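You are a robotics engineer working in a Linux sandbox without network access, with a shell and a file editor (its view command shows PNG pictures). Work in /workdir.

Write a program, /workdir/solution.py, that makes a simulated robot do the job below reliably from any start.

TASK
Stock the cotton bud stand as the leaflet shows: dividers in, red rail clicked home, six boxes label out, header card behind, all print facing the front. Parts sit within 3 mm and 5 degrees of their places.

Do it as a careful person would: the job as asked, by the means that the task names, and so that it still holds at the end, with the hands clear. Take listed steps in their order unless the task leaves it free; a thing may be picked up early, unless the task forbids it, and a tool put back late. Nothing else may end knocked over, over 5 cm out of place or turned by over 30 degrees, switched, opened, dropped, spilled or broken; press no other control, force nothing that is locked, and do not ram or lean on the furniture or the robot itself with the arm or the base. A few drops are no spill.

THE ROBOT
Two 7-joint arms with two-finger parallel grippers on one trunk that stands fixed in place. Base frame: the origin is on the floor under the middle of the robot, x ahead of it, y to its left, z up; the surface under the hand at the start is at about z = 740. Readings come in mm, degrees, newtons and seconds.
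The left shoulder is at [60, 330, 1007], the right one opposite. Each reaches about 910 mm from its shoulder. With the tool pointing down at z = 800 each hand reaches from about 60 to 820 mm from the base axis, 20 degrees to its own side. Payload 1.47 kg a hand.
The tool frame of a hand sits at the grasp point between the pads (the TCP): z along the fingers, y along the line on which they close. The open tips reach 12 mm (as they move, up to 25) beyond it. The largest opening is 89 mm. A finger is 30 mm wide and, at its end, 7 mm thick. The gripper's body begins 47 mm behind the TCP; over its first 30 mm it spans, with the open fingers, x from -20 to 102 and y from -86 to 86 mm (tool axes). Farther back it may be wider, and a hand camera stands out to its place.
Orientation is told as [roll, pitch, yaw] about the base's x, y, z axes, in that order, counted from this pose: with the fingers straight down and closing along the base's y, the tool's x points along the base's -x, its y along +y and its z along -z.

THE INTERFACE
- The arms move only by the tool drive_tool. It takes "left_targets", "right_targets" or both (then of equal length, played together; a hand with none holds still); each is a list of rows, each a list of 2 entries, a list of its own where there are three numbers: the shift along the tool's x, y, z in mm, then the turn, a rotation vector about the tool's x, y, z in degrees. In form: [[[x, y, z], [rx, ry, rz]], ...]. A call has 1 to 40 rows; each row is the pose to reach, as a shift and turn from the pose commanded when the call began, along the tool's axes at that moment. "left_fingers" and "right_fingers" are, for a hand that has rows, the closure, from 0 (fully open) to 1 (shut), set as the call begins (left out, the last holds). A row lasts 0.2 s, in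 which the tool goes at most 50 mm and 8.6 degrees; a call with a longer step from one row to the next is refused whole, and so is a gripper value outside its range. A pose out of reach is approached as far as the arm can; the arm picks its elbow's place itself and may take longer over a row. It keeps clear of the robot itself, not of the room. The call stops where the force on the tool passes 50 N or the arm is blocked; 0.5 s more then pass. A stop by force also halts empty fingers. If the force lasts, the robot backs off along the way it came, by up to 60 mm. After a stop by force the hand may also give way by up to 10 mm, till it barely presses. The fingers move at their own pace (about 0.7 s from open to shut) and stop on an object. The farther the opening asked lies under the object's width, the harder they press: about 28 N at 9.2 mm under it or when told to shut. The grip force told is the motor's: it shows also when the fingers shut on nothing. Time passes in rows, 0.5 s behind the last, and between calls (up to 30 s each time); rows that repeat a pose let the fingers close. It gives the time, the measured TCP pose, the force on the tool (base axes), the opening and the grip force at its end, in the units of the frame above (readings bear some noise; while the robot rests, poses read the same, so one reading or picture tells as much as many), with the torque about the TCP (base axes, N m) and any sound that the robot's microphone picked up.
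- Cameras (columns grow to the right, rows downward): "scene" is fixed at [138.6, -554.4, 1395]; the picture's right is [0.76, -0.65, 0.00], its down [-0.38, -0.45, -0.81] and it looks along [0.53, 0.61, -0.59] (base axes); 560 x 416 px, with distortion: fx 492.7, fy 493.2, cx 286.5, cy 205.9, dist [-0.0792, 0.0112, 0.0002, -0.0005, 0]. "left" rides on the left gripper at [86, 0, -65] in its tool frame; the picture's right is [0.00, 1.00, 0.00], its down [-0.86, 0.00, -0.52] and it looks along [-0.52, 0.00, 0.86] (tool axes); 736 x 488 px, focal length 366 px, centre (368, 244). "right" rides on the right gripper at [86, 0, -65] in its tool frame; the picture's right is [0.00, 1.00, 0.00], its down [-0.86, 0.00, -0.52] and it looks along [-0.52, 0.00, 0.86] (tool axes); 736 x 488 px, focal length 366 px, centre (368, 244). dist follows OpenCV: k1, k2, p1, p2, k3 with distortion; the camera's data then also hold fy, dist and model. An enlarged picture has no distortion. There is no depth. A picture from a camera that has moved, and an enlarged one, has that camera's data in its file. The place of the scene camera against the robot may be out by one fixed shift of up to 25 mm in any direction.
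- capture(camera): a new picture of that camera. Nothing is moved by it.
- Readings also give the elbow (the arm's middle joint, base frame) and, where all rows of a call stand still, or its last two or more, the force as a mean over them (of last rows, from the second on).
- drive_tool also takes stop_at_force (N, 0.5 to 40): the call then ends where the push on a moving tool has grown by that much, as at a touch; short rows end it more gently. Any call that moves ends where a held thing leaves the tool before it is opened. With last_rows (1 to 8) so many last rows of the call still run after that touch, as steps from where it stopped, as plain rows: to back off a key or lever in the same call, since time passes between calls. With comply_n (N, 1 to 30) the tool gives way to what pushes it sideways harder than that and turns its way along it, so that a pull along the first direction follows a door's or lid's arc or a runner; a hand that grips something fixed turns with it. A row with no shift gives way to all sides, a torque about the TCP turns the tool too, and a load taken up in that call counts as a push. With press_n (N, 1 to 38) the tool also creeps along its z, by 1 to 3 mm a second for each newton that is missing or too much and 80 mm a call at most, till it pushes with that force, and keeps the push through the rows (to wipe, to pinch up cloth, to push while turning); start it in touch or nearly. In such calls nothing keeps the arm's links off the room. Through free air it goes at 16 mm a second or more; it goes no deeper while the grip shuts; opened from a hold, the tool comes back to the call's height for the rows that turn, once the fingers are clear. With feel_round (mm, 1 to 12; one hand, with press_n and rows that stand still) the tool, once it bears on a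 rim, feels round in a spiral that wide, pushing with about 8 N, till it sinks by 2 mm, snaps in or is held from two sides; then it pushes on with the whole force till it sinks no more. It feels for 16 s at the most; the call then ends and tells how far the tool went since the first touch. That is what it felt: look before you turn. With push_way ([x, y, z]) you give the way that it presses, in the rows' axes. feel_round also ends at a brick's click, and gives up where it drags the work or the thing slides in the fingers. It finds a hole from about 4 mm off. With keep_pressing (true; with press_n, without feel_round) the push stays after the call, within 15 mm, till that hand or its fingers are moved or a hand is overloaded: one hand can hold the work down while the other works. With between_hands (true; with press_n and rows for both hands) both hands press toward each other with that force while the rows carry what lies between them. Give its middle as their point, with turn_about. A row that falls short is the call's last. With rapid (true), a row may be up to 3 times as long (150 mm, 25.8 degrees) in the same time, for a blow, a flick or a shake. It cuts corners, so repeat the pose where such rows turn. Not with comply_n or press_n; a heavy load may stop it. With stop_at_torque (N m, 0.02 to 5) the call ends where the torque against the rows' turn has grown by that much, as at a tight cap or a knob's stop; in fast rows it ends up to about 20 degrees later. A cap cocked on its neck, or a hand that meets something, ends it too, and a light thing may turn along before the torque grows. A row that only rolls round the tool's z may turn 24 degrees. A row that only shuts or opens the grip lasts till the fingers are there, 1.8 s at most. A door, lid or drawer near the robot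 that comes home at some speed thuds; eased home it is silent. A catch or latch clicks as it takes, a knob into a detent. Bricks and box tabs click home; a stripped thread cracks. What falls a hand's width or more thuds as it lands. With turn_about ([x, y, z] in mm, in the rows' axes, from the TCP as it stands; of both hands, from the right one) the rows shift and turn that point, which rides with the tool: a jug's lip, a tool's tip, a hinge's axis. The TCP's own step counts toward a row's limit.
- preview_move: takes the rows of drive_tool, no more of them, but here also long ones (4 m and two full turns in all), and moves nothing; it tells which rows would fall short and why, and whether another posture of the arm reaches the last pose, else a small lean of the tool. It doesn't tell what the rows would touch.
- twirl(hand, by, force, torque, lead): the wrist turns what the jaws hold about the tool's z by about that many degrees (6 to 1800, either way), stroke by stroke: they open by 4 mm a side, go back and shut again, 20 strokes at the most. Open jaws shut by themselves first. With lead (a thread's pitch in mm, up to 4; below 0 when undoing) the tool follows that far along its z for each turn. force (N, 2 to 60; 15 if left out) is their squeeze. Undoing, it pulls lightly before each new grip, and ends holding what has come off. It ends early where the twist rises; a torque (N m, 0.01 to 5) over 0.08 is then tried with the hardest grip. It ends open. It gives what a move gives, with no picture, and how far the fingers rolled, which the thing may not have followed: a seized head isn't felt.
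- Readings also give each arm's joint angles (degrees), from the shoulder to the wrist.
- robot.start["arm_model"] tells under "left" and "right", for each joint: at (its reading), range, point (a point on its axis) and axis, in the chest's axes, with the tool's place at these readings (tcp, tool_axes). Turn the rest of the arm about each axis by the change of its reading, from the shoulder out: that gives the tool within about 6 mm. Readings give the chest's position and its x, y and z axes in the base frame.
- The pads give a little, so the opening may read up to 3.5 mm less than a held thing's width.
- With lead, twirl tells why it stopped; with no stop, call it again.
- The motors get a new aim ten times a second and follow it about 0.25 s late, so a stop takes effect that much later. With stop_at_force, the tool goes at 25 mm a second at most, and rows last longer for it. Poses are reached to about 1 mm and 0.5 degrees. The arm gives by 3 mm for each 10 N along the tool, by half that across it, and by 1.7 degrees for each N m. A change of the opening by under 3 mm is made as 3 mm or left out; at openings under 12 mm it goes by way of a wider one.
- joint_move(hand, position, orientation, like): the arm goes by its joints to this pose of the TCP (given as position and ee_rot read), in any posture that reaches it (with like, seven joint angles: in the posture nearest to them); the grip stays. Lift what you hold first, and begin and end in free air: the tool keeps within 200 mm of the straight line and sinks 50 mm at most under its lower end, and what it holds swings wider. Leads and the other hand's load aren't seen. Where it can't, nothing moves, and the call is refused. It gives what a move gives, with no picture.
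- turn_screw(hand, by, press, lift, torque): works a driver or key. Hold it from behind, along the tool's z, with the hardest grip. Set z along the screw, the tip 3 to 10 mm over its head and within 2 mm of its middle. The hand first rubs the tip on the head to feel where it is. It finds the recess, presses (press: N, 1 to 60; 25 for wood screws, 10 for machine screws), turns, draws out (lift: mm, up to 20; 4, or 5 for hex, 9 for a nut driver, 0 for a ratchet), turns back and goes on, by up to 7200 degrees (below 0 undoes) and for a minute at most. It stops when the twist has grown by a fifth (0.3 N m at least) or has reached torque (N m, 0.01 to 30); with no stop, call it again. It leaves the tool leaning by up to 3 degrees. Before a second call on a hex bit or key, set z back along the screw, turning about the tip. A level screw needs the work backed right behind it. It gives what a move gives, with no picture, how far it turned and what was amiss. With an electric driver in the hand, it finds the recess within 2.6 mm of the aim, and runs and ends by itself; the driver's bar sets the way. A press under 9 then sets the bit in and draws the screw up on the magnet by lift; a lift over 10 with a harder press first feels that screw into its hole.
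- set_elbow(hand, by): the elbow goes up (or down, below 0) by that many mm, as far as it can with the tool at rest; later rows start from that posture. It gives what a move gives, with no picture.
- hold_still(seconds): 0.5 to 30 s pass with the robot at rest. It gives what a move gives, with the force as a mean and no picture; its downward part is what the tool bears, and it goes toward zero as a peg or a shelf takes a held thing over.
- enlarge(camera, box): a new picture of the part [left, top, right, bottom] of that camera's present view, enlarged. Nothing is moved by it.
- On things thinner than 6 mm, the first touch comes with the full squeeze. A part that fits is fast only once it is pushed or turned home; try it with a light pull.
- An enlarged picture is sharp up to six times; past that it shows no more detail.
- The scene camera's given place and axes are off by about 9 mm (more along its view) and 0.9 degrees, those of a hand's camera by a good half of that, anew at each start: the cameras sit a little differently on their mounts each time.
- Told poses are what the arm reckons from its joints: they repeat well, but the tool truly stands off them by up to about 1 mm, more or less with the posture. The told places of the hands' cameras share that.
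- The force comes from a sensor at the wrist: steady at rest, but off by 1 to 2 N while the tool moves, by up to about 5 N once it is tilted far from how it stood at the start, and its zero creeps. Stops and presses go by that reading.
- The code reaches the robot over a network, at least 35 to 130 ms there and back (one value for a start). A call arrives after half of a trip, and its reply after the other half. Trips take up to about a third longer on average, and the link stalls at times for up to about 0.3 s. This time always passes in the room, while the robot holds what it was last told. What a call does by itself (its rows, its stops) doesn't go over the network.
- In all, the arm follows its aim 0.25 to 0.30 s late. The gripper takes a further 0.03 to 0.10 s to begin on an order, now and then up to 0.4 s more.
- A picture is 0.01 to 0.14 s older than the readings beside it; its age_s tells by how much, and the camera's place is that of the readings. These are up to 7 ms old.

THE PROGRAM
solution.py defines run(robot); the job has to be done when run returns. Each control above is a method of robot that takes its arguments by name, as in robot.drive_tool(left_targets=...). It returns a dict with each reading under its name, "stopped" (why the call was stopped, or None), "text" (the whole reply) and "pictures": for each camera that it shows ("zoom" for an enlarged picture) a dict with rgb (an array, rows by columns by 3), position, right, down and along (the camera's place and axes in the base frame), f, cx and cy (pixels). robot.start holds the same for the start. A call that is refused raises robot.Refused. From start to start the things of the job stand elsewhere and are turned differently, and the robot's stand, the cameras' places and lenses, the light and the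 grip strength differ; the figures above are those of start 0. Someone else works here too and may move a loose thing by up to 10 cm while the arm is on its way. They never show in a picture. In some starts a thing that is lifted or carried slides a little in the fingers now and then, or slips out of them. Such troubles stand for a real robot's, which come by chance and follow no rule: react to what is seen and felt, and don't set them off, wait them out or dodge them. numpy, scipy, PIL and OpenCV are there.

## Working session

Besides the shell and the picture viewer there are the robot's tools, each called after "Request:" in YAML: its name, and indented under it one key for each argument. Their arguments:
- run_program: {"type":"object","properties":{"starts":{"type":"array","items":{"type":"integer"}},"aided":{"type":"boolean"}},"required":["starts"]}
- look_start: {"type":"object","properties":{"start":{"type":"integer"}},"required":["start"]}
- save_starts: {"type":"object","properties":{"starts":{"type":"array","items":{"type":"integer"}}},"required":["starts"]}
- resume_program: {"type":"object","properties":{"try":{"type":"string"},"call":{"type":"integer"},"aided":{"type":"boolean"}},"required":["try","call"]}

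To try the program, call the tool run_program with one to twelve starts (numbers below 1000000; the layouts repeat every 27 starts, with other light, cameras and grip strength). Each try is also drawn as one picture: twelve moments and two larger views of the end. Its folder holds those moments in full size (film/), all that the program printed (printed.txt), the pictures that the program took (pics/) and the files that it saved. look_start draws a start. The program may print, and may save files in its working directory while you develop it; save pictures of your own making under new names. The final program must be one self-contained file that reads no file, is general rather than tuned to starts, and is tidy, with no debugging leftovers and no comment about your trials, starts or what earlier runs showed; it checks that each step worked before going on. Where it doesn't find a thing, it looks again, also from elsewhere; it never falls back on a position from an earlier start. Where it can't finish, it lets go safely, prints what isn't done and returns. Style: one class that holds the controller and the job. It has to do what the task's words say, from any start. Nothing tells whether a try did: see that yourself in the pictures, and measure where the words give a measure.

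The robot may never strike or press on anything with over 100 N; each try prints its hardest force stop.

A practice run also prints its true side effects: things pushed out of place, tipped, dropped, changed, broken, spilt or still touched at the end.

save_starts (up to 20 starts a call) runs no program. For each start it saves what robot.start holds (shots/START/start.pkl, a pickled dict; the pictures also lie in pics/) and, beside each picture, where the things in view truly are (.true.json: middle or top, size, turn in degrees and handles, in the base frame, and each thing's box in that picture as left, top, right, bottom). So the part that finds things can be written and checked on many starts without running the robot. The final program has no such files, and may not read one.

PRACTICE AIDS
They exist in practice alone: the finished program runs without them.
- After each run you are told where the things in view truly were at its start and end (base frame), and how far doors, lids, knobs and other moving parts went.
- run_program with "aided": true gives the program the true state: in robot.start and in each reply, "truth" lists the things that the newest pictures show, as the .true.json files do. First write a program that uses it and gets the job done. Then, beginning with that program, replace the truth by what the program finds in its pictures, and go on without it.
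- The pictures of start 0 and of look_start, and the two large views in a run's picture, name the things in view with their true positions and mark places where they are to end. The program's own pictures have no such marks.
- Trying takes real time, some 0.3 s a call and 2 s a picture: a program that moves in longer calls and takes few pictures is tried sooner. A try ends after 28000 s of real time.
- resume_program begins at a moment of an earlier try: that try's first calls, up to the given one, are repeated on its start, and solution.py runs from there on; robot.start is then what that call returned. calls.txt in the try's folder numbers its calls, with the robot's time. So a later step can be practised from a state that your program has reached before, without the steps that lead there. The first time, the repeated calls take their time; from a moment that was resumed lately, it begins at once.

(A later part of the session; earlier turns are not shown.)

```bash
cd /workdir && cat src/e_planning.py src/h_job.py
```

```text
    # ---- Planning a grasp for both ends of a trip ----

    @staticmethod
    def places():
        """The places in the stand, in the leaflet's order, each with the ways that lead into it.

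        A way lists the part's poses in the stand's frame, from above the place to where it is let
        go; at its mouth, the part's lead is about to enter. Long plates enter with a corner first.
        Leaning forward on the way leaves the fingers room behind a box, and spares the arm some reach.
        """
        def slot(kind, place, ways, lead=0 * X):
            return Record(kind=kind, place=place, ways=ways, lead=lead, part=None, sits=None)

        def way(place, steps, mouth, lead=0 * X):
            poses = [shift(x, y, z - place[2, 3]) @ place @ turn(Y, -tilt, lead) for x, y, z, tilt in steps]
            return [Record(poses=poses, mouth=mouth, cost=0)]

        slots = []
        for x in (LANE / 2, -LANE / 2):
            place = shift(x, -1.6, DIVIDER_SEAT) @ turn(Z, 90)
            steps = [(0, y, z, 0) for y, z in ((-3.5, HIGH_FLOOR + 28), (-3.5, HIGH_FLOOR + 3), (-3.5, LOW_FLOOR - 3),
                                               (0, LOW_FLOOR - 3), (0, DIVIDER_SEAT))]
            slots.append(slot('divider', place, way(place, steps, 1), 30 * X))
        place, lead = shift(0, GROOVE_Y, RAIL_SEAT), -169 * X
        steps = ((4.5, -6, LOW_FLOOR + 26, 3.6), (4.5, -6, LOW_FLOOR + 3, 3.6), (4.5, 0, LOW_FLOOR + 3, 3.6),
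                 (4.5, 0, LOW_FLOOR - 4, 3.6), (-3, 0, LOW_FLOOR - 4, 3.6), (-2.8, 0, LOW_FLOOR - 6, 0),
                 (-2.6, 0, RAIL_SEAT + 1, 0))
        slots.append(slot('rail', place, way(place, steps, 2, lead), lead))
        for front, back, floor, wall, over in ((1.15, 48.6, HIGH_FLOOR, RIB, DIVIDER_SEAT + 108),
                                               (GROOVE_Y + 3, -20.05, LOW_FLOOR, RAIL_SEAT + 32 - LOW_FLOOR, 98)):
            for x in (0, -LANE - 0.1, LANE + 0.1):
                ways = []
                for lean in (0, 3, 6, 8, 10, 12, 16, 20, 24):
                    overhang = wall * np.tan(np.radians(lean))
                    play = max((back - front - 43 - overhang) / 2, 0.9)
                    steps = [(play, over + 20), (play, over)]
                    if overhang > 2.5:
                        steps += [(play, floor + 2), (-1, floor + 2)]
                    poses = [shift(x, front + overhang + y, z) @ turn(X, lean) @ shift(y=21.5)
                             for y, z in steps + [(steps[-1][0], floor)]]
                    if overhang < 4:
                        ways.append(Record(poses=poses, mouth=1, cost=(lean + 2 * overhang) / 7))
                slots.append(slot('box', shift(x, (front + back) / 2, floor), ways))
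        place, lead = shift(0, CARD_Y, CARD_SEAT), -100 * X
        steps = ((4, 0.5, HIGH_FLOOR + 95, 2), (4, 0.5, HIGH_FLOOR + 3, 2), (4, 0.5, HIGH_FLOOR - 4, 2),
                 (-1.5, 0.5, HIGH_FLOOR - 4, 2), (-1.5, 0.5, HIGH_FLOOR - 5, 0), (0, 0.3, CARD_SEAT, 0))
        ways = way(place, steps, 1, lead)
        ways[0].poses[0] = ways[0].poses[0] @ turn(X, 12)
        ways[0].poses[-1] = ways[0].poses[-1] @ turn(X, 0.6, 15 * Z)
        return slots + [slot('card', place, ways, lead)]

    def ways_into(self, slot, stand=None):
        stand = self.things['stand'].pose if stand is None else stand
        return [Record(**dict(vars(way), poses=[stand @ pose for pose in way.poses])) for way in slot.ways]

    def spots(self, part):
        """Ways to set a part down on free table near the stand: a box upright or on one end, a plate leaning low."""
        stand, taken, ways = self.things['stand'].pose, [], []
        stances = {(0, 0): 0, (0, 90): 5, (0, -90): 5} if part.kind == 'box' else {
            (lean, tilt): 4 - abs(lean) / 20 for lean in (-80, -50, 0, 50, 80) for tilt in (0, 90, 180, 270)}
        around = joined([(thing.model, thing.pose) for thing in self.things.values() if thing is not part]
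                        + [(bulk(self.fences, 1e4), np.eye(4))])
        places = block(np.arange(360, 700, 20), np.arange(-400, 540, 20), [TABLE])
        room = distance(places + 8 * Z, around.solids)
        costs = (np.linalg.norm(places - centre(part), axis=1) / 300 + np.abs(places - stand[:3, 3])[:, 1] / 200
                 + places[:, 0] / 300 - np.minimum(room, 110) / 30)
        for i in np.argsort(costs):
            if room[i] > 45 and len(taken) < 4 and all(np.linalg.norm(places[i] - other) > 90 for other in taken):
                taken.append(places[i])
                for yaw, ((lean, tilt), price) in product(np.arange(-180, 180, 30), stances.items()):
                    pose = frame(*levelled(stand)[:3, :3].T, places[i]) @ turn(Z, yaw) @ turn(X, lean) @ turn(Y, tilt)
                    pose = grounded(pose @ shift(*-part.model.middle), part.model)
                    if clearance(part.model, [pose], around, 25) >= 22:
                        ways.append(Record(poses=[shift(z=22) @ pose, pose], mouth=0,
                                           cost=costs[i] - costs.min() + (price or abs(yaw) / 60)))
        return ways

    def approaches(self, part, anyhow):
        """The poses in which the fingers meet a part and lift it, clear of the stand if it is in there.

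        Anyhow, they may meet a far box askew, as if it leaned toward the robot.
        """
        found, rise, stand = [], LIFT[part.kind], joined([(SHAPES['stand'], self.things['stand'].pose)])
        while part.astray and rise < 70 and clearance(part.model, [shift(z=rise) @ part.pose], stand) < 0:
            rise += 10
        for lean in (0, 5, -5, 10, -10, 15, -15, 20, -20) if anyhow and part.kind == 'box' and not part.astray else [0]:
            pose = (part.pose if part.astray else upright(part.pose)) @ turn(X, lean, 60 * Z)
            found.append(Record(poses=[pose, shift(z=rise) @ pose], lean=lean, cost=abs(lean) / 5))
        return found

    def effort(self, hand, way, tools, reach=WRIST_REACH):
        """What a way costs with each of these grasps; infinite where the arm cannot get there from above."""
        tools = np.array([pose @ tools for pose in way.poses])
        stretch = self.stretch(hand, tools).max(0)
        nearest = self.off_column(hand, tools[..., :3, 3] - 247 * tools[..., :3, 2]).min(0)
        lowest = (tools[..., 2, :3] @ BODY_CORNERS.T + tools[..., 2, 3:]).min((0, -1))
        tilt = np.degrees(np.arccos(np.clip(-tools[-1, ..., 2, 2], -1, 1)))
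        cost = (way.cost + tilt / 40 + np.maximum(tilt - 50, 0) / 25 + np.maximum(stretch - 620, 0) / 25
                + 2 * self.failures(hand, tools[0]))
        return np.where((stretch < reach) & (nearest > COLUMN + 20) & (tilt < 92) & (lowest > TABLE), cost, np.inf)

    def plan_take(self, hand, thing, grasp, ways, around, budget=np.inf, room=3.0):
        """The cheapest free way to close the fingers on a part with this grasp, or None.

        A grasp by the very tips is for a plate that lies flat; they then go down to what it lies on.
        """
        own, stub = joined([(thing.model, thing.pose)]), 5 * (grasp.depth < 6)
        for way in ways:
            cost = float(self.effort(hand, way, grasp.tool, UTMOST_REACH))
            tool, lifted = (pose @ grasp.tool for pose in way.poses)
            if cost >= budget or clearance(gripper(grasp.width, stub), [tool], around) < room:
                continue
            for spare in (22, 32, 45, 14, 10) if thing.kind == 'box' else (20, 14, 10, 7):
                opening = min(grasp.width + spare, 88)
                mover, before = gripper(opening, stub), tool @ shift(z=-grasp.depth - 22)
                deepest = tool @ shift(z=(fingertip(grasp.width) - fingertip(opening)) * (stub > 0))
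                entry = between(before, deepest, 10, 5)[::-1]
                if (clearance(gripper(opening), [tool], own) >= min(4, spare / 2.5)
                        and clearance(mover, entry[:1], around) >= room
                        and clearance(mover, entry + [before, lifted], around) >= room):
                    return Record(way=way, tools=[before, tool, lifted], opening=opening,
                                  cost=cost + (spare < 20) * 0.4 + (spare < 10) * 2)
        return None

    def puts(self, hand, kind, grasp, ways, around, budget=np.inf, room=3.0):
        """Free ways to bring a part so held to its place, the cheapest first."""
        costs = [float(self.effort(hand, way, grasp.tool, UTMOST_REACH)) for way in ways]
        for i in np.argsort(costs)[:16]:
            if costs[i] >= budget:
                break
            tools = [pose @ grasp.tool for pose in ways[i].poses]
            if clearance(gripper(grasp.width), tools[::-1], around) < room + 0.5:
                continue
            away = tools[-1] @ shift(z=-grasp.depth - 14)
            wanted = 14 + int(150 * abs(tools[-1][2, 1])) * (kind == 'box')
            for spare in (wanted, 22, 14, 10, 7) if kind == 'box' else (14, 10):
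                opening = min(grasp.width + min(spare, wanted), 88)
                if clearance(gripper(opening), between(away, tools[-1], 12, 5), around) >= room - 0.5:
                    yield Record(way=ways[i], tools=tools + [away], opening=opening, cost=costs[i] + (spare < 10) * 0.3)
                    break

    def reachable(self, hand, moves, around):
        """The first of these moves that the arm gets through, with its posture; or None."""
        for move in moves:
            move.posture = self.posture_for(hand, move.tools, around)
            if move.posture is not None:
                return move
        return None

    def way_for(self, hand, kind, grasp, ways, around, room):
        return self.reachable(hand, self.puts(hand, kind, grasp, ways, around, room=room), around)

    def connects(self, hand, part, grasp, take, put, around):
        """Whether there is a route from where a part is lifted to where it is put, and to a part astray at all."""
        bulk_ = joined([(gripper(grasp.width), np.eye(4)), (part.model, inv(grasp.tool))])
        lifted = Record(hand=hand, pose=take.tools[-1], joints=self.follow(hand, take.posture, take.tools, around),
                        loaded=True, bulk=bulk_)
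        pose, joints = self.home(hand)
        empty = Record(hand=hand, pose=pose, joints=joints, loaded=False, bulk=gripper(take.opening))
        return self.route(lifted, put.tools[0], put.posture, around) and (
            not part.astray or self.route(empty, take.tools[0], take.posture, self.obstacles(hand, arm=False)))

    def plan(self, hand, part, ways, budget=12.0, anyhow=False, routed=True):
        """The cheapest grasp with which a hand can take a part and bring it along one of the ways, or None."""
        options, around, best = grasps(part.kind, anyhow), self.obstacles(hand, part.name, arm=False), None
        tools = np.array([grasp.tool for grasp in options])
        approaches = self.approaches(part, anyhow)
        taking = np.min([self.effort(hand, way, tools) for way in approaches], axis=0)
        putting = np.full(len(options), np.inf)
        near = taking < budget
        for way in ways:
            putting[near] = np.minimum(putting[near], self.effort(hand, way, tools[near]))
        prices = np.array([grasp.cost for grasp in options])
        least = prices + taking + putting
        refusals = 0
        for i in np.argsort(least):
            if least[i] >= budget or refusals > 50:
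                break
            grasp = options[i]
            take = self.plan_take(hand, part, grasp, approaches, around, budget - prices[i] - putting[i])
            puts = take and self.puts(hand, part.kind, grasp, ways, around, budget - prices[i] - take.cost)
            first = puts and next(puts, None)
            if not first:
                continue
            put = self.reachable(hand, [take], around) and self.reachable(hand, chain([first], islice(puts, 5)), around)
            if not put:
                refusals += 1
                continue
            spin = abs(take.posture[6]) + abs(put.posture[6]) + abs(take.posture[6] - put.posture[6])
            cost = prices[i] + take.cost + put.cost + spin / 30
            if cost < budget:
                if routed and not self.connects(hand, part, grasp, take, put, around):
                    refusals += 7
                    continue
                best = Record(hand=hand, part=part, grasp=grasp, take=take, put=put, anyhow=anyhow, cost=cost)
                budget = cost - 0.1
        return best

    def hands_for(self, part):
        """The hands that may go for a part, the nearer one first; none reaches far over to the other one's side."""
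        aside = (centre(part) - self.things['stand'].pose[:3, 3])[1]
        return [hand for hand in HANDS[::1 if aside > 0 else -1] if SIDE[hand] * aside > -130]

    def choose(self, parts, ways, budget=12.0, anyhow=False):
        """The cheapest plan for any of these parts."""
        best = None
        for part in parts:
            for hand in self.hands_for(part):
                best = self.plan(hand, part, ways, best.cost if best else budget, anyhow) or best
        return best

    # ---- The job ----

    def sits(self, slot, views):
        """The pose in the stand of a slot's part if the views show it in its place, print to the front; or None."""
        part, place, foot = slot.part, self.things['stand'].pose @ slot.place, 12 * Z
        slack = (2, 2, 2, 1, 1, 1) if part.kind == 'box' else (2, 0.3, 2, 1, 1, 0.2)
        seen, = self.refine([moved(part, pose=place, pivot=foot, slack=np.array(slack))], views, 1.5, 2,
                            place @ shift(*foot) @ turn(Y, 90))
        self.note('check', seen, to_step(inv(place) @ seen.pose), self.printed(seen, views))
        mm, degrees = gap(place @ shift(z=38), self.right_way_round(seen, views) @ shift(z=38))
        return slot.place @ inv(place) @ seen.pose if seen.score > 0.55 and mm < 3.4 and degrees < 4 else None

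    def admit(self, slot, views):
        """Makes a slot's part one with the stand if the views show it in its place; tells whether they do."""
        slot.sits = self.sits(slot, views)
        slot.part.lost = slot.sits is None
        if slot.part.lost:
            self.things[slot.part.name] = slot.part
        else:
            self.things.pop(slot.part.name, None)
        self.restock()
        return not slot.part.lost

    def restock(self):
        parts = [(slot.part.model, slot.sits) for slot in self.slots if slot.sits is not None]
        self.things['stand'].model = stocked(parts)

    def fetch(self, slot):
        """Picks up a part for a slot, or does what has to come first; a part that went astray goes first."""
        parts = [thing for thing in self.things.values() if thing.kind == slot.kind]
        for some in [[part] for part in parts if part.astray] + [[part for part in parts if not part.astray]]:
            plan = self.choose(some, self.ways_into(slot))
            if plan:
                return self.lift(plan)
            for part in sorted(some, key=lambda part: centre(part)[0]):
                if part.rest == 'card rest' and part.kind == 'divider' and self.card_in_rest():
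                    return self.slide_card()
                ways = self.spots(part) if part.kind == 'box' else [Record(poses=[shift(z=120) @ part.pose], cost=0)]
                plan = self.choose([part], ways, 25, anyhow=True)
                if plan:
                    self.lift(plan)
                    return self.set_down(plan.put) if part.kind == 'box' else None
        for part in (part for part in parts if not part.rest):
            for hand in self.hands_for(part):
                move = self.plan_drag(hand, part)
                if move:
                    return self.drag(hand, part, move)
        raise RuntimeError(f'no {slot.kind} can be brought to its place')

    def fill(self, slot):
        """Gets a part into a slot, changing the hold on it till one serves."""
        if slot is self.slots[3] and not self.held and self.setbacks < 3:
            self.draw_stand()
        for _ in range(7):
            if not self.held:
                self.fetch(slot)
            elif self.held.askew or self.held.part.kind != slot.kind:
                self.set_down()
            elif self.way_for_held(self.ways_into(slot)):
                return self.insert(slot)
            elif slot.kind == 'box':
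                self.set_down()
            else:
                self.hand_over(slot)
        raise RuntimeError(f'no hold on a {slot.kind} serves')

    def inspect(self):
        """Looks the stocked stand over from both sides; a box or card that is not in its place counts as lost."""
        for hand in HANDS:
            self.watch(hand)
        views = self.sight_stand('left')
        for slot in self.slots[3:]:
            slot.sits = None
            self.restock()
            self.admit(slot, views)
        self.inspected = True

    def advance(self):
        """Does the next step of the job; tells whether the job is done."""
        if not self.surveyed:
            self.take_stock()
            return False
        for slot in self.slots:
            if slot.part and slot.sits is None:
                slot.part.lost = True
        for thing in list(self.things.values()):
            if thing.lost:
                self.find_again(thing)
        for slot in self.slots:
            if slot.sits is None:
                self.inspected = False
                self.fill(slot)
                return False
        if not self.inspected:
            self.inspect()
            return False
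        for hand in HANDS:
            self.go_home(hand)
        return True

    def give_up(self):
        """Sets down what is held, takes the hands clear, and tells what is not done."""
        if self.held:
            with suppress(RuntimeError, self.robot.Refused):
                self.set_down()
        if self.held:
            with suppress(RuntimeError, self.robot.Refused):
                self.drive(self.held.hand, shift(z=-500) @ self.aimed[self.held.hand], pace=5, touch=4)
        if self.held:
            with suppress(RuntimeError, self.robot.Refused):
                self.let_go(self.held, min(self.held.grasp.width + 14, 88))
        for hand in HANDS:
            with suppress(RuntimeError, self.robot.Refused):
                self.go_home(hand)
        print('Not done:', ', '.join(slot.kind for slot in self.slots if slot.sits is None) or 'the last look')

    def work(self):
        """Does step after step, and tries again after a setback, but not without end."""
        for _ in range(50):
            try:
                if self.setbacks:
                    self.back_off()
                if self.advance():
                    print('The stand is stocked.')
                    return
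                self.setbacks, self.failed = 0, []
            except (RuntimeError, self.robot.Refused) as trouble:
                print(f'Setback: {trouble}.')
                self.setbacks += 1
                if self.setbacks > 7:
                    break
        self.give_up()

    def note(self, *things):
        pass


def run(robot):
    Stocker(robot).work()
```

```bash
cd /workdir && cat src/f_hands.py
```

```text
    # ---- Taking and putting ----

    def grab(self, plan):
        """Goes to a part, makes sure of where it and its neighbours are, and closes the fingers on it."""
        hand, part, grasp = plan.hand, plan.part, plan.grasp
        self.note('plan', part.name, hand, plan.cost, grasp.depth, grasp.width, to_step(grasp.tool))
        (self.go_home if part.astray else self.watch)(OTHER[hand])
        self.prepare(hand, plan.take.opening)
        self.travel(hand, plan.take.tools[0], plan.take.posture)
        self.settle()
        views = [self.picture(hand)]
        copies = self.refine(self.group(part), views)
        self.note('close look', *copies)
        if copies[0].score < (0.42 if part.rest else 0.55):
            part.lost = True
            raise RuntimeError(f'the {part.name} is not where it was')
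        self.believe(copies, part)
        for other in self.things.values():
            if other.kind == 'box' and other is not part and self.setbacks < 3:
                copy = moved(other)
                self.fit([copy], views, (4, 2, 2))
                if copy.count > 90 and copy.score < 0.3:
                    other.lost = True
                    raise RuntimeError(f'the {other.name} is not where it was')
        around = self.obstacles(hand, part.name)
        take = self.plan_take(hand, part, grasp, self.approaches(part, plan.anyhow), around, room=1.0)
        if take is None:
            self.failed.append((hand, plan.take.tools[1]))
            raise RuntimeError(f'the way to the {part.name} is not free')
        self.move(hand, take.tools[0], pace=8, opening=take.opening)
        self.pinch(hand, part, grasp, take)
        return take

    def believe(self, copies, part):
        """Takes over what a look at a part has shown; of the parts beside it, only a clear change."""
        for copy in copies:
            thing = self.things[copy.name]
            beside = thing.rest and thing is not part
            if copy.score > 0.55 and (not beside or np.linalg.norm(centre(copy) - centre(thing)) > 5):
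                thing.pose = copy.pose

    def pinch(self, hand, part, grasp, take):
        """Goes in from before a part and closes the fingers on it; comes back out where that fails."""
        before, tool = take.tools[:2]
        if grasp.depth < 6:
            longer = fingertip(grasp.width) - fingertip(take.opening)
            there = (self.drive(hand, tool @ shift(z=-8), pace=4, touch=4)
                     and not self.drive(hand, tool @ shift(z=longer + 4), pace=0.6, touch=3))
            there = there and carry(inv(tool), self.tool(hand)[:3, 3])[2] > longer - 2
            self.drive(hand, self.aimed[hand] @ shift(z=-longer - 0.5), pace=2)
        else:
            there = self.drive(hand, tool, pace=4, touch=4)
        if there and self.close_on(hand, part, grasp, take.way.lean):
            return
        self.failed.append((hand, tool))
        self.fingers(hand, take.opening)
        self.drive(hand, before, pace=6, touch=8)
        raise RuntimeError(f'the fingers did not close on the {part.name}')

    def close_on(self, hand, part, grasp, lean=0):
        """Closes the fingers, gently on a box; tells whether they hold the part.

        A box that is met askew may stay so or come straight; the width held tells which.
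        """
        skews = np.radians(np.linspace(0, abs(lean), 6))
        widths = grasp.width * (np.cos(skews) + 1 / np.cos(skews)) / 2 + grasp.depth * np.tan(skews)
        for opening in grasp.width - np.array([4, 4, 7.5]) if part.kind == 'box' else (0, 0):
            self.fingers(hand, opening)
            if self.state[hand + '_grip_force'] > 11:
                break
        width = self.state[hand + '_grip_width']
        wedge = part.kind == 'divider' and grasp.width > 4
        if not max(2, grasp.width - 3 - 8 * wedge) < width < widths[-1] + 3 + 3 * wedge:
            return False
        skew = turn(X, np.sign(lean) * np.degrees(np.interp(width, widths, skews)), 60 * Z)
        self.held = Record(hand=hand, part=part, askew=bool(lean),
                           grasp=Record(**dict(vars(grasp), tool=skew @ grasp.tool)))
        return True

    def lift(self, plan):
        """Takes a part and lifts it straight up, well clear of where it stood if there is room for that."""
        hand, lifted = plan.hand, self.grab(plan).tools[2]
        plan.part.rest = None
        self.move(hand, lifted, pace=5, touch=15 if plan.part.astray else None)
        higher = between(lifted, shift(z=28) @ lifted, 7, 5)
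        if (self.stretch(hand, higher).max() < WRIST_REACH
                and clearance(self.traveller(hand).bulk, higher, self.obstacles(hand)) > 3):
            self.drive(hand, higher[-1], pace=10)

    def let_go(self, held, opening):
        if self.held is held:
            self.held = None
        self.fingers(held.hand, opening)
        self.aimed[held.hand] = self.tool(held.hand)
        self.drive(held.hand, self.aimed[held.hand] @ shift(z=-held.grasp.depth - 14), pace=5)

    def way_for_held(self, ways):
        """How the part, as it is held now, can go along one of these ways; or None."""
        held = self.held
        return self.way_for(held.hand, held.part.kind, held.grasp, ways, self.obstacles(held.hand, arm=False), 1)

    def set_down(self, put=None):
        """Sets the held part down on the table, as planned if it is still held so."""
        hand, part = self.held.hand, self.held.part
        put = (put and self.way_for_held([put.way])) or self.way_for_held(self.spots(part))
        if put is None:
            raise RuntimeError(f'there is no room to set the {part.name} down')
        self.travel(hand, put.tools[0], put.posture)
        self.drive(hand, shift(z=-6) @ put.tools[1], pace=2, touch=4)
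        self.lay(part, put.way.poses[-1])
        self.let_go(self.held, put.opening)

    def card_in_rest(self):
        own = carry(inv(self.things['card rest'].pose), centre(self.things['card']))
        return abs(own[0]) < 65 and abs(own[1] - REST_SLOT) < 10 and own[2] > 90

    def slide_card(self):
        """Uncovers the divider beside the card: the card goes along its slot and up onto the slot's end."""
        card = self.things['card']

        def poses():
            rest = self.things['card rest'].pose
            slot = rest @ shift(y=carry(inv(rest), card.pose[:3, 3])[1]) @ turn(Z, 180 * (rest[0, 0] < 0))
            start = inv(slot) @ upright(card.pose)
            own = turn(Z, 180 * (start[0, 0] < 0))
            tilted = turn(Y, -np.degrees(np.arctan2(24, 93))) @ shift(100) @ own
            return [slot @ step for step in (shift(z=8) @ start, shift(start[0, 3] - 96, 0, 14) @ tilted,
                                             shift(10, 0, 14) @ tilted, shift(10, 0, 6.8) @ tilted)]

        plan = self.plan('left', card, [Record(poses=poses(), cost=0)], routed=False)
        if plan is None:
            raise RuntimeError('the card is out of reach')
        self.grab(plan)
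        *steps, last = poses()
        rise = 0
        for pose, pace in zip(steps, (3, 3, 5)):
            while not self.drive('left', shift(z=rise) @ pose @ plan.grasp.tool, pace, touch=4) and rise < 12:
                self.drive('left', shift(z=4) @ self.aimed['left'], pace=2)
                rise += 4
        self.drive('left', last @ plan.grasp.tool, pace=1.5, touch=3)
        self.let_go(self.held, 18)
        card.pose, card.slack = last, card.slack + (0, 0, 1.5, 0, 2, 0)
        self.settle()
        views = [self.picture('left'), self.picture('right', carry(last, card.model.corners))]
        seen, = self.refine([card], views[1:], 24, 8, last @ turn(X, 90))
        self.note('slid', seen, to_step(inv(last) @ seen.pose))
        if seen.score > 0.55 and gap(seen.pose, last)[0] > 5:
            card.pose = seen.pose
        self.believe(self.refine(self.group(card), views[:1], 4, 2), card)

    def sight_stand(self, hand, focus=()):
        """Finds the stand as this hand reckons; gives its view, and the other hand's made to agree."""
        self.settle()
        stand = self.things['stand']
        focus = np.vstack([carry(stand.pose, stand.model.corners), *focus])
        views = [self.picture(hand), self.picture(OTHER[hand], focus)]
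        for span in (14, 110):
            whole, = self.refine([stand], views, span, span / 4)
            agreed = self.fit([whole], views, (5, 3, 2, 2), [FIXED, LOOSE])
            self.note('stand', span, whole, to_step(inv(views[1].camera) @ agreed[1].camera))
            if whole.score > 0.56:
                bare = moved(whole, model=Record(**dict(vars(SHAPES['stand']), solids=stand.model.solids)))
                agreed = self.fit([bare], agreed, (2, 2), [FIXED, (0.1, 0.02)])
                stand.pose = bare.pose if gap(bare.pose, whole.pose)[0] < 1.5 else whole.pose
                return agreed
        stand.lost = True
        raise RuntimeError('the stand is not where it was')

    def regard(self, views):
        """Finds how the held part sits in the fingers; the first view is the holding hand's."""
        tool, part, grasp = self.tool(self.held.hand), self.held.part, self.held.grasp
        closing = np.abs(grasp.tool[:3, 1])
        loose = moved(part, pivot=grasp.tool[:3, 3], slack=np.r_[5 - 4.7 * closing, 0.2 + 3.8 * closing])
        for span, twist in ((24, 16), (50, 60)):
            held, = self.refine([loose], views, span, twist, tool @ turn(X, 90))
            self.fit([held], views, (3, 2, 2), [FIXED, (0.3, 0.05)])
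            self.note('measured', self.things['stand'], held, to_step(inv(part.pose) @ held.pose))
            if held.score > 0.55:
                part.pose = self.right_way_round(held, views)
                self.held.grasp = Record(**dict(vars(grasp), tool=inv(part.pose) @ tool))
                return
        raise RuntimeError(f'the {part.name} is not to be seen in the hand')

    def measure(self):
        """Finds anew where the stand is and how the held part sits in the fingers."""
        part = self.held.part
        self.regard(self.sight_stand(self.held.hand, [carry(part.pose, part.model.corners)]))

    def way_in(self, slot):
        put = self.way_for_held(self.ways_into(slot))
        if put is None:
            raise RuntimeError(f'the {self.held.part.name} cannot be brought to its place as it is held')
        return put

    def feel(self, hand, tools, across=None):
        """Follows poses till something stops the way down; a stop to the side moves the way over.

        A plate that bears on the rim of its slot is rubbed across it once, so that it drops in.
        """
        bias = self.aimed[hand] @ inv(tools[0])
        for before, tool in zip(tools, tools[1:]):
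            sideways = abs((tool - before)[2, 3]) < 0.5
            if self.drive(hand, bias @ tool, pace=0.6 if sideways else 1.5, touch=4):
                continue
            if sideways:
                bias = shift(*(self.aimed[hand] - bias @ tool)[:2, 3]) @ bias
                continue
            if across is None or (self.tool(hand) - tools[-1])[2, 3] < 10:
                return
            self.note('rub', self.tool(hand)[2, 3] - tools[-1][2, 3])
            self.play(hand, [shift(*across * np.sin(angle) - 1.4 * Z) @ self.aimed[hand]
                             for angle in np.linspace(0, 2 * np.pi, 25)])
            if not self.drive(hand, bias @ tool, pace=1.5, touch=4):
                return

    def insert(self, slot):
        """Brings the held part over its place and feels it in, a little aside if it does not go."""
        hand, part = self.held.hand, self.held.part
        put = self.way_in(slot)
        for _ in range(3):
            self.travel(hand, put.tools[0], put.posture)
            if self.setbacks or self.at_home(OTHER[hand]):
                self.watch(OTHER[hand])
            self.measure()
            put = self.way_in(slot)
            if max(gap(self.tool(hand), put.tools[0])) < 15:
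                break
        for tool in put.tools[:put.way.mouth + 1]:
            self.move(hand, tool, pace=4, touch=5)
        for attempt, aside in enumerate((0, 0, 1, -1, 2, -2)):
            if attempt or slot.kind != 'box':
                self.measure()
                put = self.way_in(slot)
            offset = shift(*put.way.poses[-1][:3, 1] * aside * 0.6)
            mouth, *inside = [offset @ tool for tool in put.tools[put.way.mouth:-1]]
            self.move(hand, mouth, pace=4, touch=8)
            if slot.kind != 'box':
                self.trim(hand, mouth, carry(inv(self.held.grasp.tool), slot.lead))
            across = put.way.poses[-1][:3, 1] * RUB[slot.kind] if slot.kind in RUB else None
            self.feel(hand, [mouth] + inside + [shift(z=-4) @ inside[-1]], across)
            left = self.tool(hand)[2, 3] - inside[-1][2, 3]
            self.note('stopped', left, to_step(inv(self.things['stand'].pose @ slot.place) @ part.pose))
            if left < (3.5 if slot.kind == 'box' else 6):
                break
            self.move(hand, shift(z=mouth[2, 3] - self.tool(hand)[2, 3]) @ self.aimed[hand], pace=4)
        else:
            raise RuntimeError(f'the {part.name} does not go in')
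        if slot.kind == 'rail':
            self.click_home(hand)
        self.lay(part, self.things['stand'].pose @ slot.place)
        slot.part = part
        self.let_go(self.held, put.opening)
        if not self.admit(slot, self.sight_stand(hand, [carry(part.pose, part.model.corners)])):
            raise RuntimeError(f'the {part.name} does not sit in its place')

    def click_home(self, hand):
        """Presses the held rail down ever harder, till a light pull no longer lifts it."""
        for force in (18, 28, 40):
            self.drive(hand, shift(z=-25) @ self.aimed[hand], pace=1, touch=force)
            if not self.drive(hand, shift(z=4) @ self.aimed[hand], pace=0.5, touch=3):
                return
        raise RuntimeError('the rail does not click home')

    def card_stretch(self, stand):
        """How far the left arm has to reach, at best, to put the card into a stand that stands so."""
        tools = np.array([grasp.tool for grasp in grasps('card') if grasp.depth > 25 and grasp.tool[2, 3] > 165
                          and grasp.tool[2, 2] < -0.7 and abs(grasp.tool[0, 3]) < 70])
        poses = self.ways_into(self.slots[-1], stand)[0].poses
        return np.max([self.stretch('left', pose @ tools) for pose in poses], axis=0).min()

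    def draw_stand(self):
        """Pulls the left end of a stand nearer, behind its rail, till the card's slot is within reach."""
        stand = self.things['stand']
        first = stand.pose
        for _ in range(3):
            if self.card_stretch(stand.pose) < WRIST_REACH - 11:
                return
            around = joined([(thing.model, thing.pose) for thing in self.things.values() if thing is not stand])
            poses = [stand.pose]
            while (self.card_stretch(poses[-1]) > WRIST_REACH - 16 and gap(poses[-1], first)[0] < 38
                   and clearance(SHAPES['stand'], poses[-1:], around) > 6):
                poses.append(poses[-1] @ turn(Z, 0.5, 208 * X))
            if len(poses) < 3:
                return
            self.watch('right')
            self.prepare('left', 0)
            around = self.obstacles('left')
            for spin in (180, 0):
                hook = shift(-135, GROOVE_Y + 19, LOW_FLOOR + 29) @ turn(Z, spin) @ frame(*TOOL_DOWN, 0 * X)
                above = shift(z=30) @ stand.pose @ hook
                posture = self.posture_for('left', [above, stand.pose @ hook, poses[-1] @ hook], around)
                if posture is not None:
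                    break
            else:
                raise RuntimeError('the stand is out of reach')
            self.travel('left', above, posture)
            self.sight_stand('left')
            if gap(stand.pose, poses[0])[0] > 4:
                continue
            self.move('left', poses[0] @ hook, pace=4, touch=4)
            self.play('left', [pose @ shift(y=-3) @ hook for pose in poses], touch=25)
            self.note('pulled', len(poses), self.force('left'))
            stand.pose = poses[-1]
            self.drive('left', shift(*3 * stand.pose[:3, 1]) @ self.tool('left'), pace=3)
            self.move('left', shift(z=40) @ self.aimed['left'], pace=8)
            self.sight_stand('left')
```

```bash
cd /workdir && cat src/g_mending.py
```

```text
    # ---- Finding what was moved or fell ----

    def lay(self, part, pose):
        """Notes where a part was let go or found, away from its rest."""
        standing = part.kind == 'box' and pose[2, 2] > 0.998 and abs(pose[2, 3] - TABLE) < 3
        vars(part).update(vars(self.thing(part.kind, pose, part.name)))
        if not standing:
            steep = np.abs(pose[2, :3])
            vars(part).update(astray=True, pivot=part.model.middle, slack=np.r_[4 - 3.5 * steep, 0.15 + 3.85 * steep])

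    def back_off(self):
        """Lets things come to rest, and raises a hand that is down among them."""
        self.settle(1.5)
        for hand in HANDS:
            mover, around = self.traveller(hand).bulk, self.obstacles(hand)
            if self.tool(hand)[2, 3] < TABLE + 230:
                for way in (60 * Z, -40 * self.tool(hand)[:3, 2]):
                    tools = between(self.aimed[hand], shift(*way) @ self.tool(hand), 10, 5)
                    if clearance(mover, tools, around) > min(clearance(mover, [self.tool(hand)], around) - 1.5, 3):
                        self.play(hand, tools, touch=8)
                        break

    def circle(self, target, round_):
        """Views of a place from all sides that the nearer free hand gets to."""
        hand = 'left' if target[1] > self.things['stand'].pose[1, 3] - 60 else 'right'
        hand = OTHER[hand] if self.holds(hand) else hand
        self.watch(OTHER[hand])
        self.prepare(hand, FULL_OPENING)
        views = []
        for bearing, out in ((-110, 200), (-50, 210), (10, 230), (65, 210), (125, 170), (0, 20)):
            eye = target + carry(turn(Z, -SIDE[hand] * (bearing + 25 * round_)), (-out, 0, 350 - out / 3))
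            with suppress(RuntimeError):
                views.append(self.look(hand, target, eye + 70 * (round_ % 2) * Z, 180))
        if len(views) < 3:
            raise RuntimeError(f'the {hand} camera has too few places to look from')
        return views

    def review(self, views):
        """Follows the things that have moved a little; gives those that no longer show where they were."""
        missed = []
        for thing in self.things.values():
            if thing.lost or thing.kind == 'leaflet' or self.held and self.held.part is thing:
                continue
            copies = [moved(thing)]
            self.fit(copies, views)
            if copies[0].count > 200:
                if copies[0].score < 0.65:
                    copies = self.refine(self.group(thing), views, 20, 9)
                if copies[0].score > 0.6:
                    for copy in copies:
                        self.things[copy.name].pose = copy.pose
                else:
                    missed.append(thing)
        return missed

    def fits_in(self, group):
        """Whether things, as found, stay out of the others; the stand has slots, and the leaflet is hollow."""
        names = [thing.name for thing in group] + ['leaflet']
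        others = [other for other in self.things.values() if not other.lost and other.name not in names]
        solids = np.vstack([solids_of(others), bulk(self.fences, 1e4).solids])
        massive = joined([(other.model, other.pose) for other in others if other.kind != 'stand'])
        return all(distance(centre(thing), solids) > 0 and clearance(thing.model, [thing.pose], massive) > -4
                   for thing in group)

    def find_slid(self, thing, views):
        """Looks for a thing, with its rest, standing nearby on the table; tells whether it is there."""
        base = levelled(thing.pose)
        x, y = base[:2, 3]
        if thing.kind == 'box':
            group, yaws = [self.thing('box', name=thing.name)], np.arange(0, 360, 10)
        else:
            group = [moved(each, inv(base)) for each in self.group(thing)]
            yaws = np.degrees(np.arctan2(base[1, 0], base[0, 0])) + np.arange(-30, 31, 3)
        for copies in self.search(group, views, ((x - 150, x + 150), (y - 150, y + 150)), yaws):
            copies = [self.either_way(copy, views)[0] if copy.kind == 'divider' and copy.score < 0.68 else copy
                      for copy in copies]
            self.note('slid?', *copies)
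            if (copies[0].count > 80 and all(copy.score > 0.68 for copy in copies if copy.count > 80)
                    and self.fits_in(copies) and self.right_way_round(copies[0], views)[2, 2] > 0):
                for copy in self.seat(copies, views):
                    vars(self.things[copy.name]).update(vars(copy), lost=False, sought=0)
                return True
        return False

    @staticmethod
    def segments(view):
        """The straight edges in a view, each as the pixels of its ends."""
        red, green, _ = cv2.split(view.image)
        detector = cv2.createLineSegmentDetector(cv2.LSD_REFINE_STD, 0.8, 0.8, 1.2)
        found = [detector.detect(np.clip(channel, 0, 255).astype(np.uint8))[0]
                 for channel in (190 * np.sqrt(view.image.mean(2)), 128 + 80 * (red - green))]
        ends = np.vstack([each for each in found if each is not None]).reshape(-1, 2, 2) + 0.125
        return ends[np.linalg.norm(ends[:, 1] - ends[:, 0], axis=1) > 16]

    @staticmethod
    def crossings(views, segments):
        """The stretches of line over the table that a segment of one view and one of another would share."""
        eyes = [view.camera[:3, 3] for view in views]
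        rays = [np.dstack([(ends - view.centre) / view.f, np.ones((len(ends), 2))]) @ view.camera[:3, :3].T
                for view, ends in zip(views, segments)]
        planes, found = [unit(np.cross(ray[:, 0], ray[:, 1])) for ray in rays], []
        for i, j in combinations(range(len(views)), 2):
            a, b = np.nonzero(np.abs(planes[i] @ planes[j].T) < 0.94)
            along, ends = unit(np.cross(planes[i][a], planes[j][b]))[:, None], []
            for own, other, ray, plane in ((i, j, rays[i][a], planes[j][b]), (j, i, rays[j][b], planes[i][a])):
                depth = (plane @ (eyes[other] - eyes[own]))[:, None] / ((ray * plane[:, None]).sum(2) + 1e-9)
                ends.append(eyes[own] + ray * depth[..., None])
            spans = np.sort(((ends - ends[0][:, :1]) * along).sum(3), axis=2)
            shared = np.column_stack([spans[..., 0].max(0), spans[..., 1].min(0)])
            lines = ends[0][:, :1] + shared[..., None] * along
            found.append(lines[(np.diff(shared)[:, 0] > np.maximum(14, 0.3 * np.ptp(spans, axis=(0, 2))))
                               & (np.abs(lines - (600, 0, TABLE + 116)) < (420, 750, 115)).all((1, 2))])
        return np.vstack(found)

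    def strokes(self, views):
        """The straight edges in space that three views or more agree on and no known thing explains."""
        segments = [self.segments(view) for view in views]
        lines = self.crossings(views, segments)
        nearest, agreement = np.zeros((2, len(lines), len(views)))
        for (k, ends), first in product(enumerate(segments), range(0, len(lines), 1000)):
            some, along = slice(first, first + 1000), ends[:, 1] - ends[:, 0]
            pixels = np.float32(self.project(views[k], lines[some])[0].transpose(1, 0, 2))
            u, v = (pixels @ np.float32(axis.T) - np.float32((ends[:, 0] * axis).sum(1))
                    for axis in (unit(along), unit(along[:, ::-1] * (-1, 1))))
            overlap = np.minimum(u.max(0), np.linalg.norm(along, axis=1)) - np.maximum(u.min(0), 0)
            match = np.clip(2 * overlap / (np.abs(u[0] - u[1]) + 1), 0, 1) / (1 + (v ** 2).sum(0) ** 2 / 9)
            nearest[some, k], agreement[some, k] = match.argmax(1), match.max(1)
        worth = (agreement.sum(1) - 2) * np.linalg.norm(lines[:, 1] - lines[:, 0], axis=1) ** 0.25
        solids, used, chosen = self.screens([]), set(), []
        for i in np.argsort(-worth)[:(agreement.sum(1) > 2.6).sum()]:
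            own = {(k, nearest[i, k]) for k in np.nonzero(agreement[i] > 0.45)[0]} - used
            if len(own) > 2:
                used |= own
                if np.median(distance(np.linspace(*lines[i], 7), solids)) > 2.2:
                    chosen.append(i)
        return lines[chosen]

    @staticmethod
    def angles(lines):
        """For each two lines at an angle: a frame where they pass, and their angle, gap and extents from there."""
        frames, measures = [], []
        for (p, p_end), (q, q_end) in product(lines, lines):
            a, b = unit(p_end - p), unit(q_end - q)
            if abs(a @ b) < 0.87:
                normal = unit(np.cross(a, b))
                s, t, apart = np.linalg.solve(np.column_stack([a, -b, normal]), q - p)
                frames.append(frame(a, np.cross(normal, a), normal, p + s * a + apart / 2 * normal))
                measures.append((np.degrees(np.arccos(a @ b)), apart, s, t, (p_end - p) @ a - s, (q_end - q) @ b - t))
        return np.reshape(frames, (-1, 4, 4)), np.reshape(measures, (-1, 6))

    def guesses(self, model, lines):
        """The poses in which two edges of a shape cover two of these lines, those first that cover more."""
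        frames, measures = self.angles(np.vstack([model.lines, model.lines[:, ::-1]]))
        poses = [frames[:0]]
        for seen, measure in zip(*self.angles(lines[:110])):
            spare = measures - measure
            poses.append(seen @ inv(frames[(np.abs(spare[:, :2]) < (4, 2.5)).all(1) & (spare[:, 2:] > -7).all(1)]))
        poses = np.concatenate(poses)
        poses = poses[(poses[:, 2, :3] @ model.corners.T).min(1) + poses[:, 2, 3] > TABLE - 4]
        if not len(poses):
            return poses
        rounded = np.c_[poses[:, :3] @ (*model.middle, 1) / 4, poses[:, :3, :2].reshape(-1, 6) * 12].round()
        poses = poses[np.unique(rounded, axis=0, return_index=True)[1]]
        seen, own = (np.vstack([np.linspace(a, b, int(np.linalg.norm(b - a) / step) + 2) for a, b in each])
                     for each, step in ((lines, 5), (model.lines, 12)))
        misses = KDTree(seen).query([carry(pose, own) for pose in poses], distance_upper_bound=4)[0]
        return poses[np.argsort(-np.clip(4.5 - misses, 0, 2).sum(1))]

    def leaning(self, thing, views):
        """Copies of a thing in the poses that the straight edges in the views suggest, the likeliest first."""
        model, solids, rated = thing.model, self.screens([]), []
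        core = model.middle + 0.85 * (model.rims[::3] - model.middle)
        free = (pose for pose in self.guesses(model, self.strokes(views))
                if distance(carry(pose, core), solids).min() > -8)
        for pose in islice(free, 250):
            guess = moved(thing, pose=pose)
            hits = self.scan([guess], views, shift(*centre(guess)), np.zeros((1, 2)), [0], 0, solids)
            rated.append((hits[0][0], guess))
        return [guess for _, guess in sorted(rated, key=lambda each: -each[0])]

    def lying(self, thing, views):
        """Copies of a thing where it seems to lie nearby on one of its sides, the likeliest first."""
        area, found = centre(thing)[:2, None] + (-200, 200), []
        for axis, degrees in [(X, 90), (X, -90)] + [(Y, 90), (Y, -90), (X, 180)] * (thing.kind == 'box'):
            pose, guess = turn(axis, degrees) @ shift(*-thing.model.middle), moved(thing)
            self.lay(guess, shift(z=-TABLE) @ grounded(pose, thing.model))
            found += [copy for copy, in self.search([guess], views, area, np.arange(0, 360, 9), tries=4)]
        return sorted(found, key=lambda copy: -copy.score)

    def find_fallen(self, thing, views):
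        """Looks for a thing that may lean or lie anyhow; tells whether it is there."""
        for source in (self.leaning, self.lying):
            found = []
            for guess in source(thing, views):
                if len(found) < 12 and all(max(gap(guess.pose, other.pose)) > 6 for other in found):
                    guess = moved(guess, pivot=thing.model.middle, slack=FREE)
                    self.fit([guess], views, (6, 4, 3))
                    guess.pose = self.right_way_round(guess, views, 0.1)
                    self.fit([guess], views, (4, 3, 2, 2))
                    found.append(guess)
            for guess in sorted(found, key=lambda guess: -guess.score * guess.count / (guess.count + 100)):
                self.note('fallen?', guess)
                if guess.score > 0.64 and guess.count > 150 and self.fits_in([guess]):
                    self.lay(thing, guess.pose)
                    return True
        return False

    def locate(self, thing, views):
        """Finds a lost thing in the views: in its place after all, slid along the table, or fallen."""
        for slot in self.slots:
            if slot.part is thing and self.admit(slot, views):
                return True
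        standing = thing.kind == 'box' or not thing.astray
        found = standing and self.find_slid(thing, views) or thing.kind in LIFT and self.find_fallen(thing, views)
        for slot in self.slots:
            if found and slot.part is thing:
                slot.part = None
        return found

    def sort_out(self, thing, views):
        """Finds a lost thing and what it may have knocked about; tells whether the thing itself is found."""
        doubtful = [other for other in self.review(views) if other.kind != 'stand']
        for other in doubtful:
            other.lost = True
        found = self.locate(thing, views)
        for other in doubtful:
            other.lost = False
        for other in self.review(views):
            other.lost = True
            self.locate(other, views)
            other.lost = False
        return found

    def find_again(self, thing):
        """Looks for a lost thing, each time from or at another place."""
        around = ((0, 0), (0, 0), (-170, 0), (-40, 190), (-40, -190))[thing.sought % 5]
        views = self.circle(np.r_[centre(thing)[:2] + around, TABLE + 40], thing.sought)
        thing.sought += 1
        if not self.sort_out(thing, views):
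            raise RuntimeError(f'the {thing.name} is not to be found')

    # ---- Drawing a part into the open ----

    def pulls(self, hand, part):
        """Free shifts of a part along the table, those first that end nearer to the arm and with more room."""
        beside = joined([(thing.model, thing.pose) for thing in self.things.values() if thing is not part]
                        + [(bulk(self.fences, 1e4), np.eye(4))])
        first, found = clearance(part.model, [part.pose], beside), []
        for bearing in range(0, 360, 20):
            for length in range(10, 150, 10):
                pull = carry(turn(Z, bearing), length * X)
                room = clearance(part.model, [shift(*pull) @ part.pose], beside, 40)
                if room < min(first - 2 + length / 10, 4):
                    break
                reach = np.linalg.norm((centre(part) + pull - self.arms[hand].points[0])[:2])
                if length in (50, 90, 140):
                    found.append((max(reach - 560, 0) / 40 - room / 15 + length / 200, pull))
        return [pull for _, pull in sorted(found, key=lambda each: each[0])]

    def plan_drag(self, hand, part):
        """Poses in which shut fingertips come down on a part's top, draw it along and rise again; or None."""
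        around, outward = self.obstacles(hand, part.name, arm=False), centre(part) - self.arms[hand].points[0]
        facing = turn(Z, np.degrees(np.arctan2(outward[1], outward[0])))
        tools = np.array([shift(z=15 * np.sin(np.radians(tilt))) @ facing @ turn(Z, yaw) @ turn(Y, -tilt)
                          @ frame(*TOOL_DOWN, 0 * X) @ turn(Z, spin) @ shift(z=-fingertip(0))
                          for tilt, yaw, spin in product(range(0, 61, 10), (0, 25, -25, 50, -50), (180, 0))])
        for pull in self.pulls(hand, part)[:6]:
            column = centre(part) + 12 * unit(pull) + np.outer(np.arange(100), Z)
            top = column[np.argmax(distance(column, solids_of([part])) > 0)]
            way = Record(poses=[shift(*top + step) for step in (30 * Z, 0 * Z, pull, pull + 30 * Z)], cost=0)
            costs = self.effort(hand, way, tools)
            moves = (Record(tools=[pose @ tools[i] for pose in way.poses], pull=pull)
                     for i in np.argsort(costs)[:np.isfinite(costs).sum()])
            free = (move for move in moves if clearance(gripper(0), [
                pose for a, b in zip(move.tools, move.tools[1:]) for pose in between(a, b, 15, 5)], around) > 2)
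            move = self.reachable(hand, islice(free, 8), around)
            if move:
                return move
        return None

    def drag(self, hand, part, move):
        """Draws a part along the table and looks where it has come to lie."""
        self.go_home(OTHER[hand])
        self.prepare(hand, 0)
        self.travel(hand, move.tools[0], move.posture)
        if not self.drive(hand, shift(z=-6) @ move.tools[1], pace=3, touch=3):
            start = self.aimed[hand]
            self.play(hand, between(start, shift(*move.pull) @ start, 5, 5), press_n=4,
                      push_way=(-start[2, :3]).tolist())
            part.pose = shift(*(self.tool(hand) - start)[:2, 3]) @ part.pose
            self.aimed[hand] = self.tool(hand)
        part.lost = True
        self.drive(hand, shift(z=35) @ self.aimed[hand], pace=8)
        self.find_again(part)

    # ---- Changing the hold ----

    def meeting(self, grasp):
        """Where both hands can hold the held part, the other one with this grasp: each one's pose and posture."""
        giver, part = self.held.hand, self.held.part
        grips = {giver: self.held.grasp, OTHER[giver]: grasp}
        left, right = (grips[hand].tool for hand in HANDS)
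        facing = Rotation.align_vectors([(0, -1, -0.8), (0, 1, -0.8), Y], [
            unit(left[:3, 2]), unit(right[:3, 2]), (left - right)[:3, 3] / 200 + 1e-3])[0].as_matrix()
        around = self.obstacles(giver, arm=False)
        for pitch, yaw, ahead in product((-30, 0, -60, 30, -85), (0, 25, -25), (480, 400, 560)):
            pose = (shift(ahead, 0, TABLE + 340) @ turn(Z, yaw) @ turn(Y, pitch) @ frame(*facing.T, 0 * X)
                    @ shift(*-(left + right)[:3, 3] / 2))
            tools = {hand: [pose @ grips[hand].tool @ shift(z=-back) for back in (0, 90)] for hand in HANDS}
            if clearance(part.model, [pose], around, 30) < 30:
                continue
            first = self.posture_for(giver, tools[giver], around)
            if first is None:
                continue
            beside = joined([(around, np.eye(4)), (self.limb(giver, first, grips[giver].width), np.eye(4))])
            second = self.posture_for(OTHER[giver], tools[OTHER[giver]][::-1], beside)
            if second is not None:
                return (tools[giver][0], first), (tools[OTHER[giver]][1], second)
        return None

    def handovers(self, slot):
        """Grasps for the free hand beside the holding one; last come those that only leave the part's top free."""
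        held, taker, ways = self.held, OTHER[self.held.hand], self.ways_into(slot)
        giver = joined([(gripper(held.grasp.width + 14), held.grasp.tool)])
        around = self.obstacles(taker, held.part.name, arm=False)
        options = [grasp for grasp in grasps(slot.kind, True)
                   if grasp.width == held.part.model.thickness and grasp.depth > 12]
        tools = np.array([grasp.tool for grasp in options])
        interim = tools[:, 2, 2] > 0.2
        costs = np.where(interim, 50, self.effort(taker, ways[0], tools)) + [grasp.cost for grasp in options]
        for i in np.argsort(costs)[:np.isfinite(costs).sum()]:
            entry = between(tools[i] @ shift(z=-90), tools[i], 15, 5)
            if (clearance(gripper(options[i].width + 20), entry, giver, 18) >= 18
                    and (interim[i] or self.way_for(taker, slot.kind, options[i], ways, around, 3))):
                yield options[i]

    def hand_over(self, slot):
        """Passes the held plate to the other hand."""
        giver, part, taker = self.held.hand, self.held.part, OTHER[self.held.hand]
        for grasp in islice(self.handovers(slot), 40):
            meeting = self.meeting(grasp)
            if meeting:
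                break
        else:
            raise RuntimeError(f'the {part.name} cannot be handed over')
        self.note('hand over', to_step(self.held.grasp.tool), to_step(grasp.tool))
        self.go_home(taker)
        self.fingers(taker, grasp.width + 20)
        self.travel(giver, *meeting[0])
        self.travel(taker, *meeting[1])
        self.settle()
        self.regard([self.picture(giver), self.picture(taker)])
        held, tool = self.held, part.pose @ grasp.tool
        if gap(self.tool(taker), tool @ shift(z=-90))[1] > 30:
            raise RuntimeError(f'the {part.name} is held another way round')
        take = Record(tools=[tool @ shift(z=-90), tool], opening=grasp.width + 20, way=Record(lean=0))
        self.move(taker, take.tools[0], pace=6, touch=6)
        self.pinch(taker, part, grasp, take)
        self.let_go(held, held.grasp.width + 14)
        self.go_home(giver)
```

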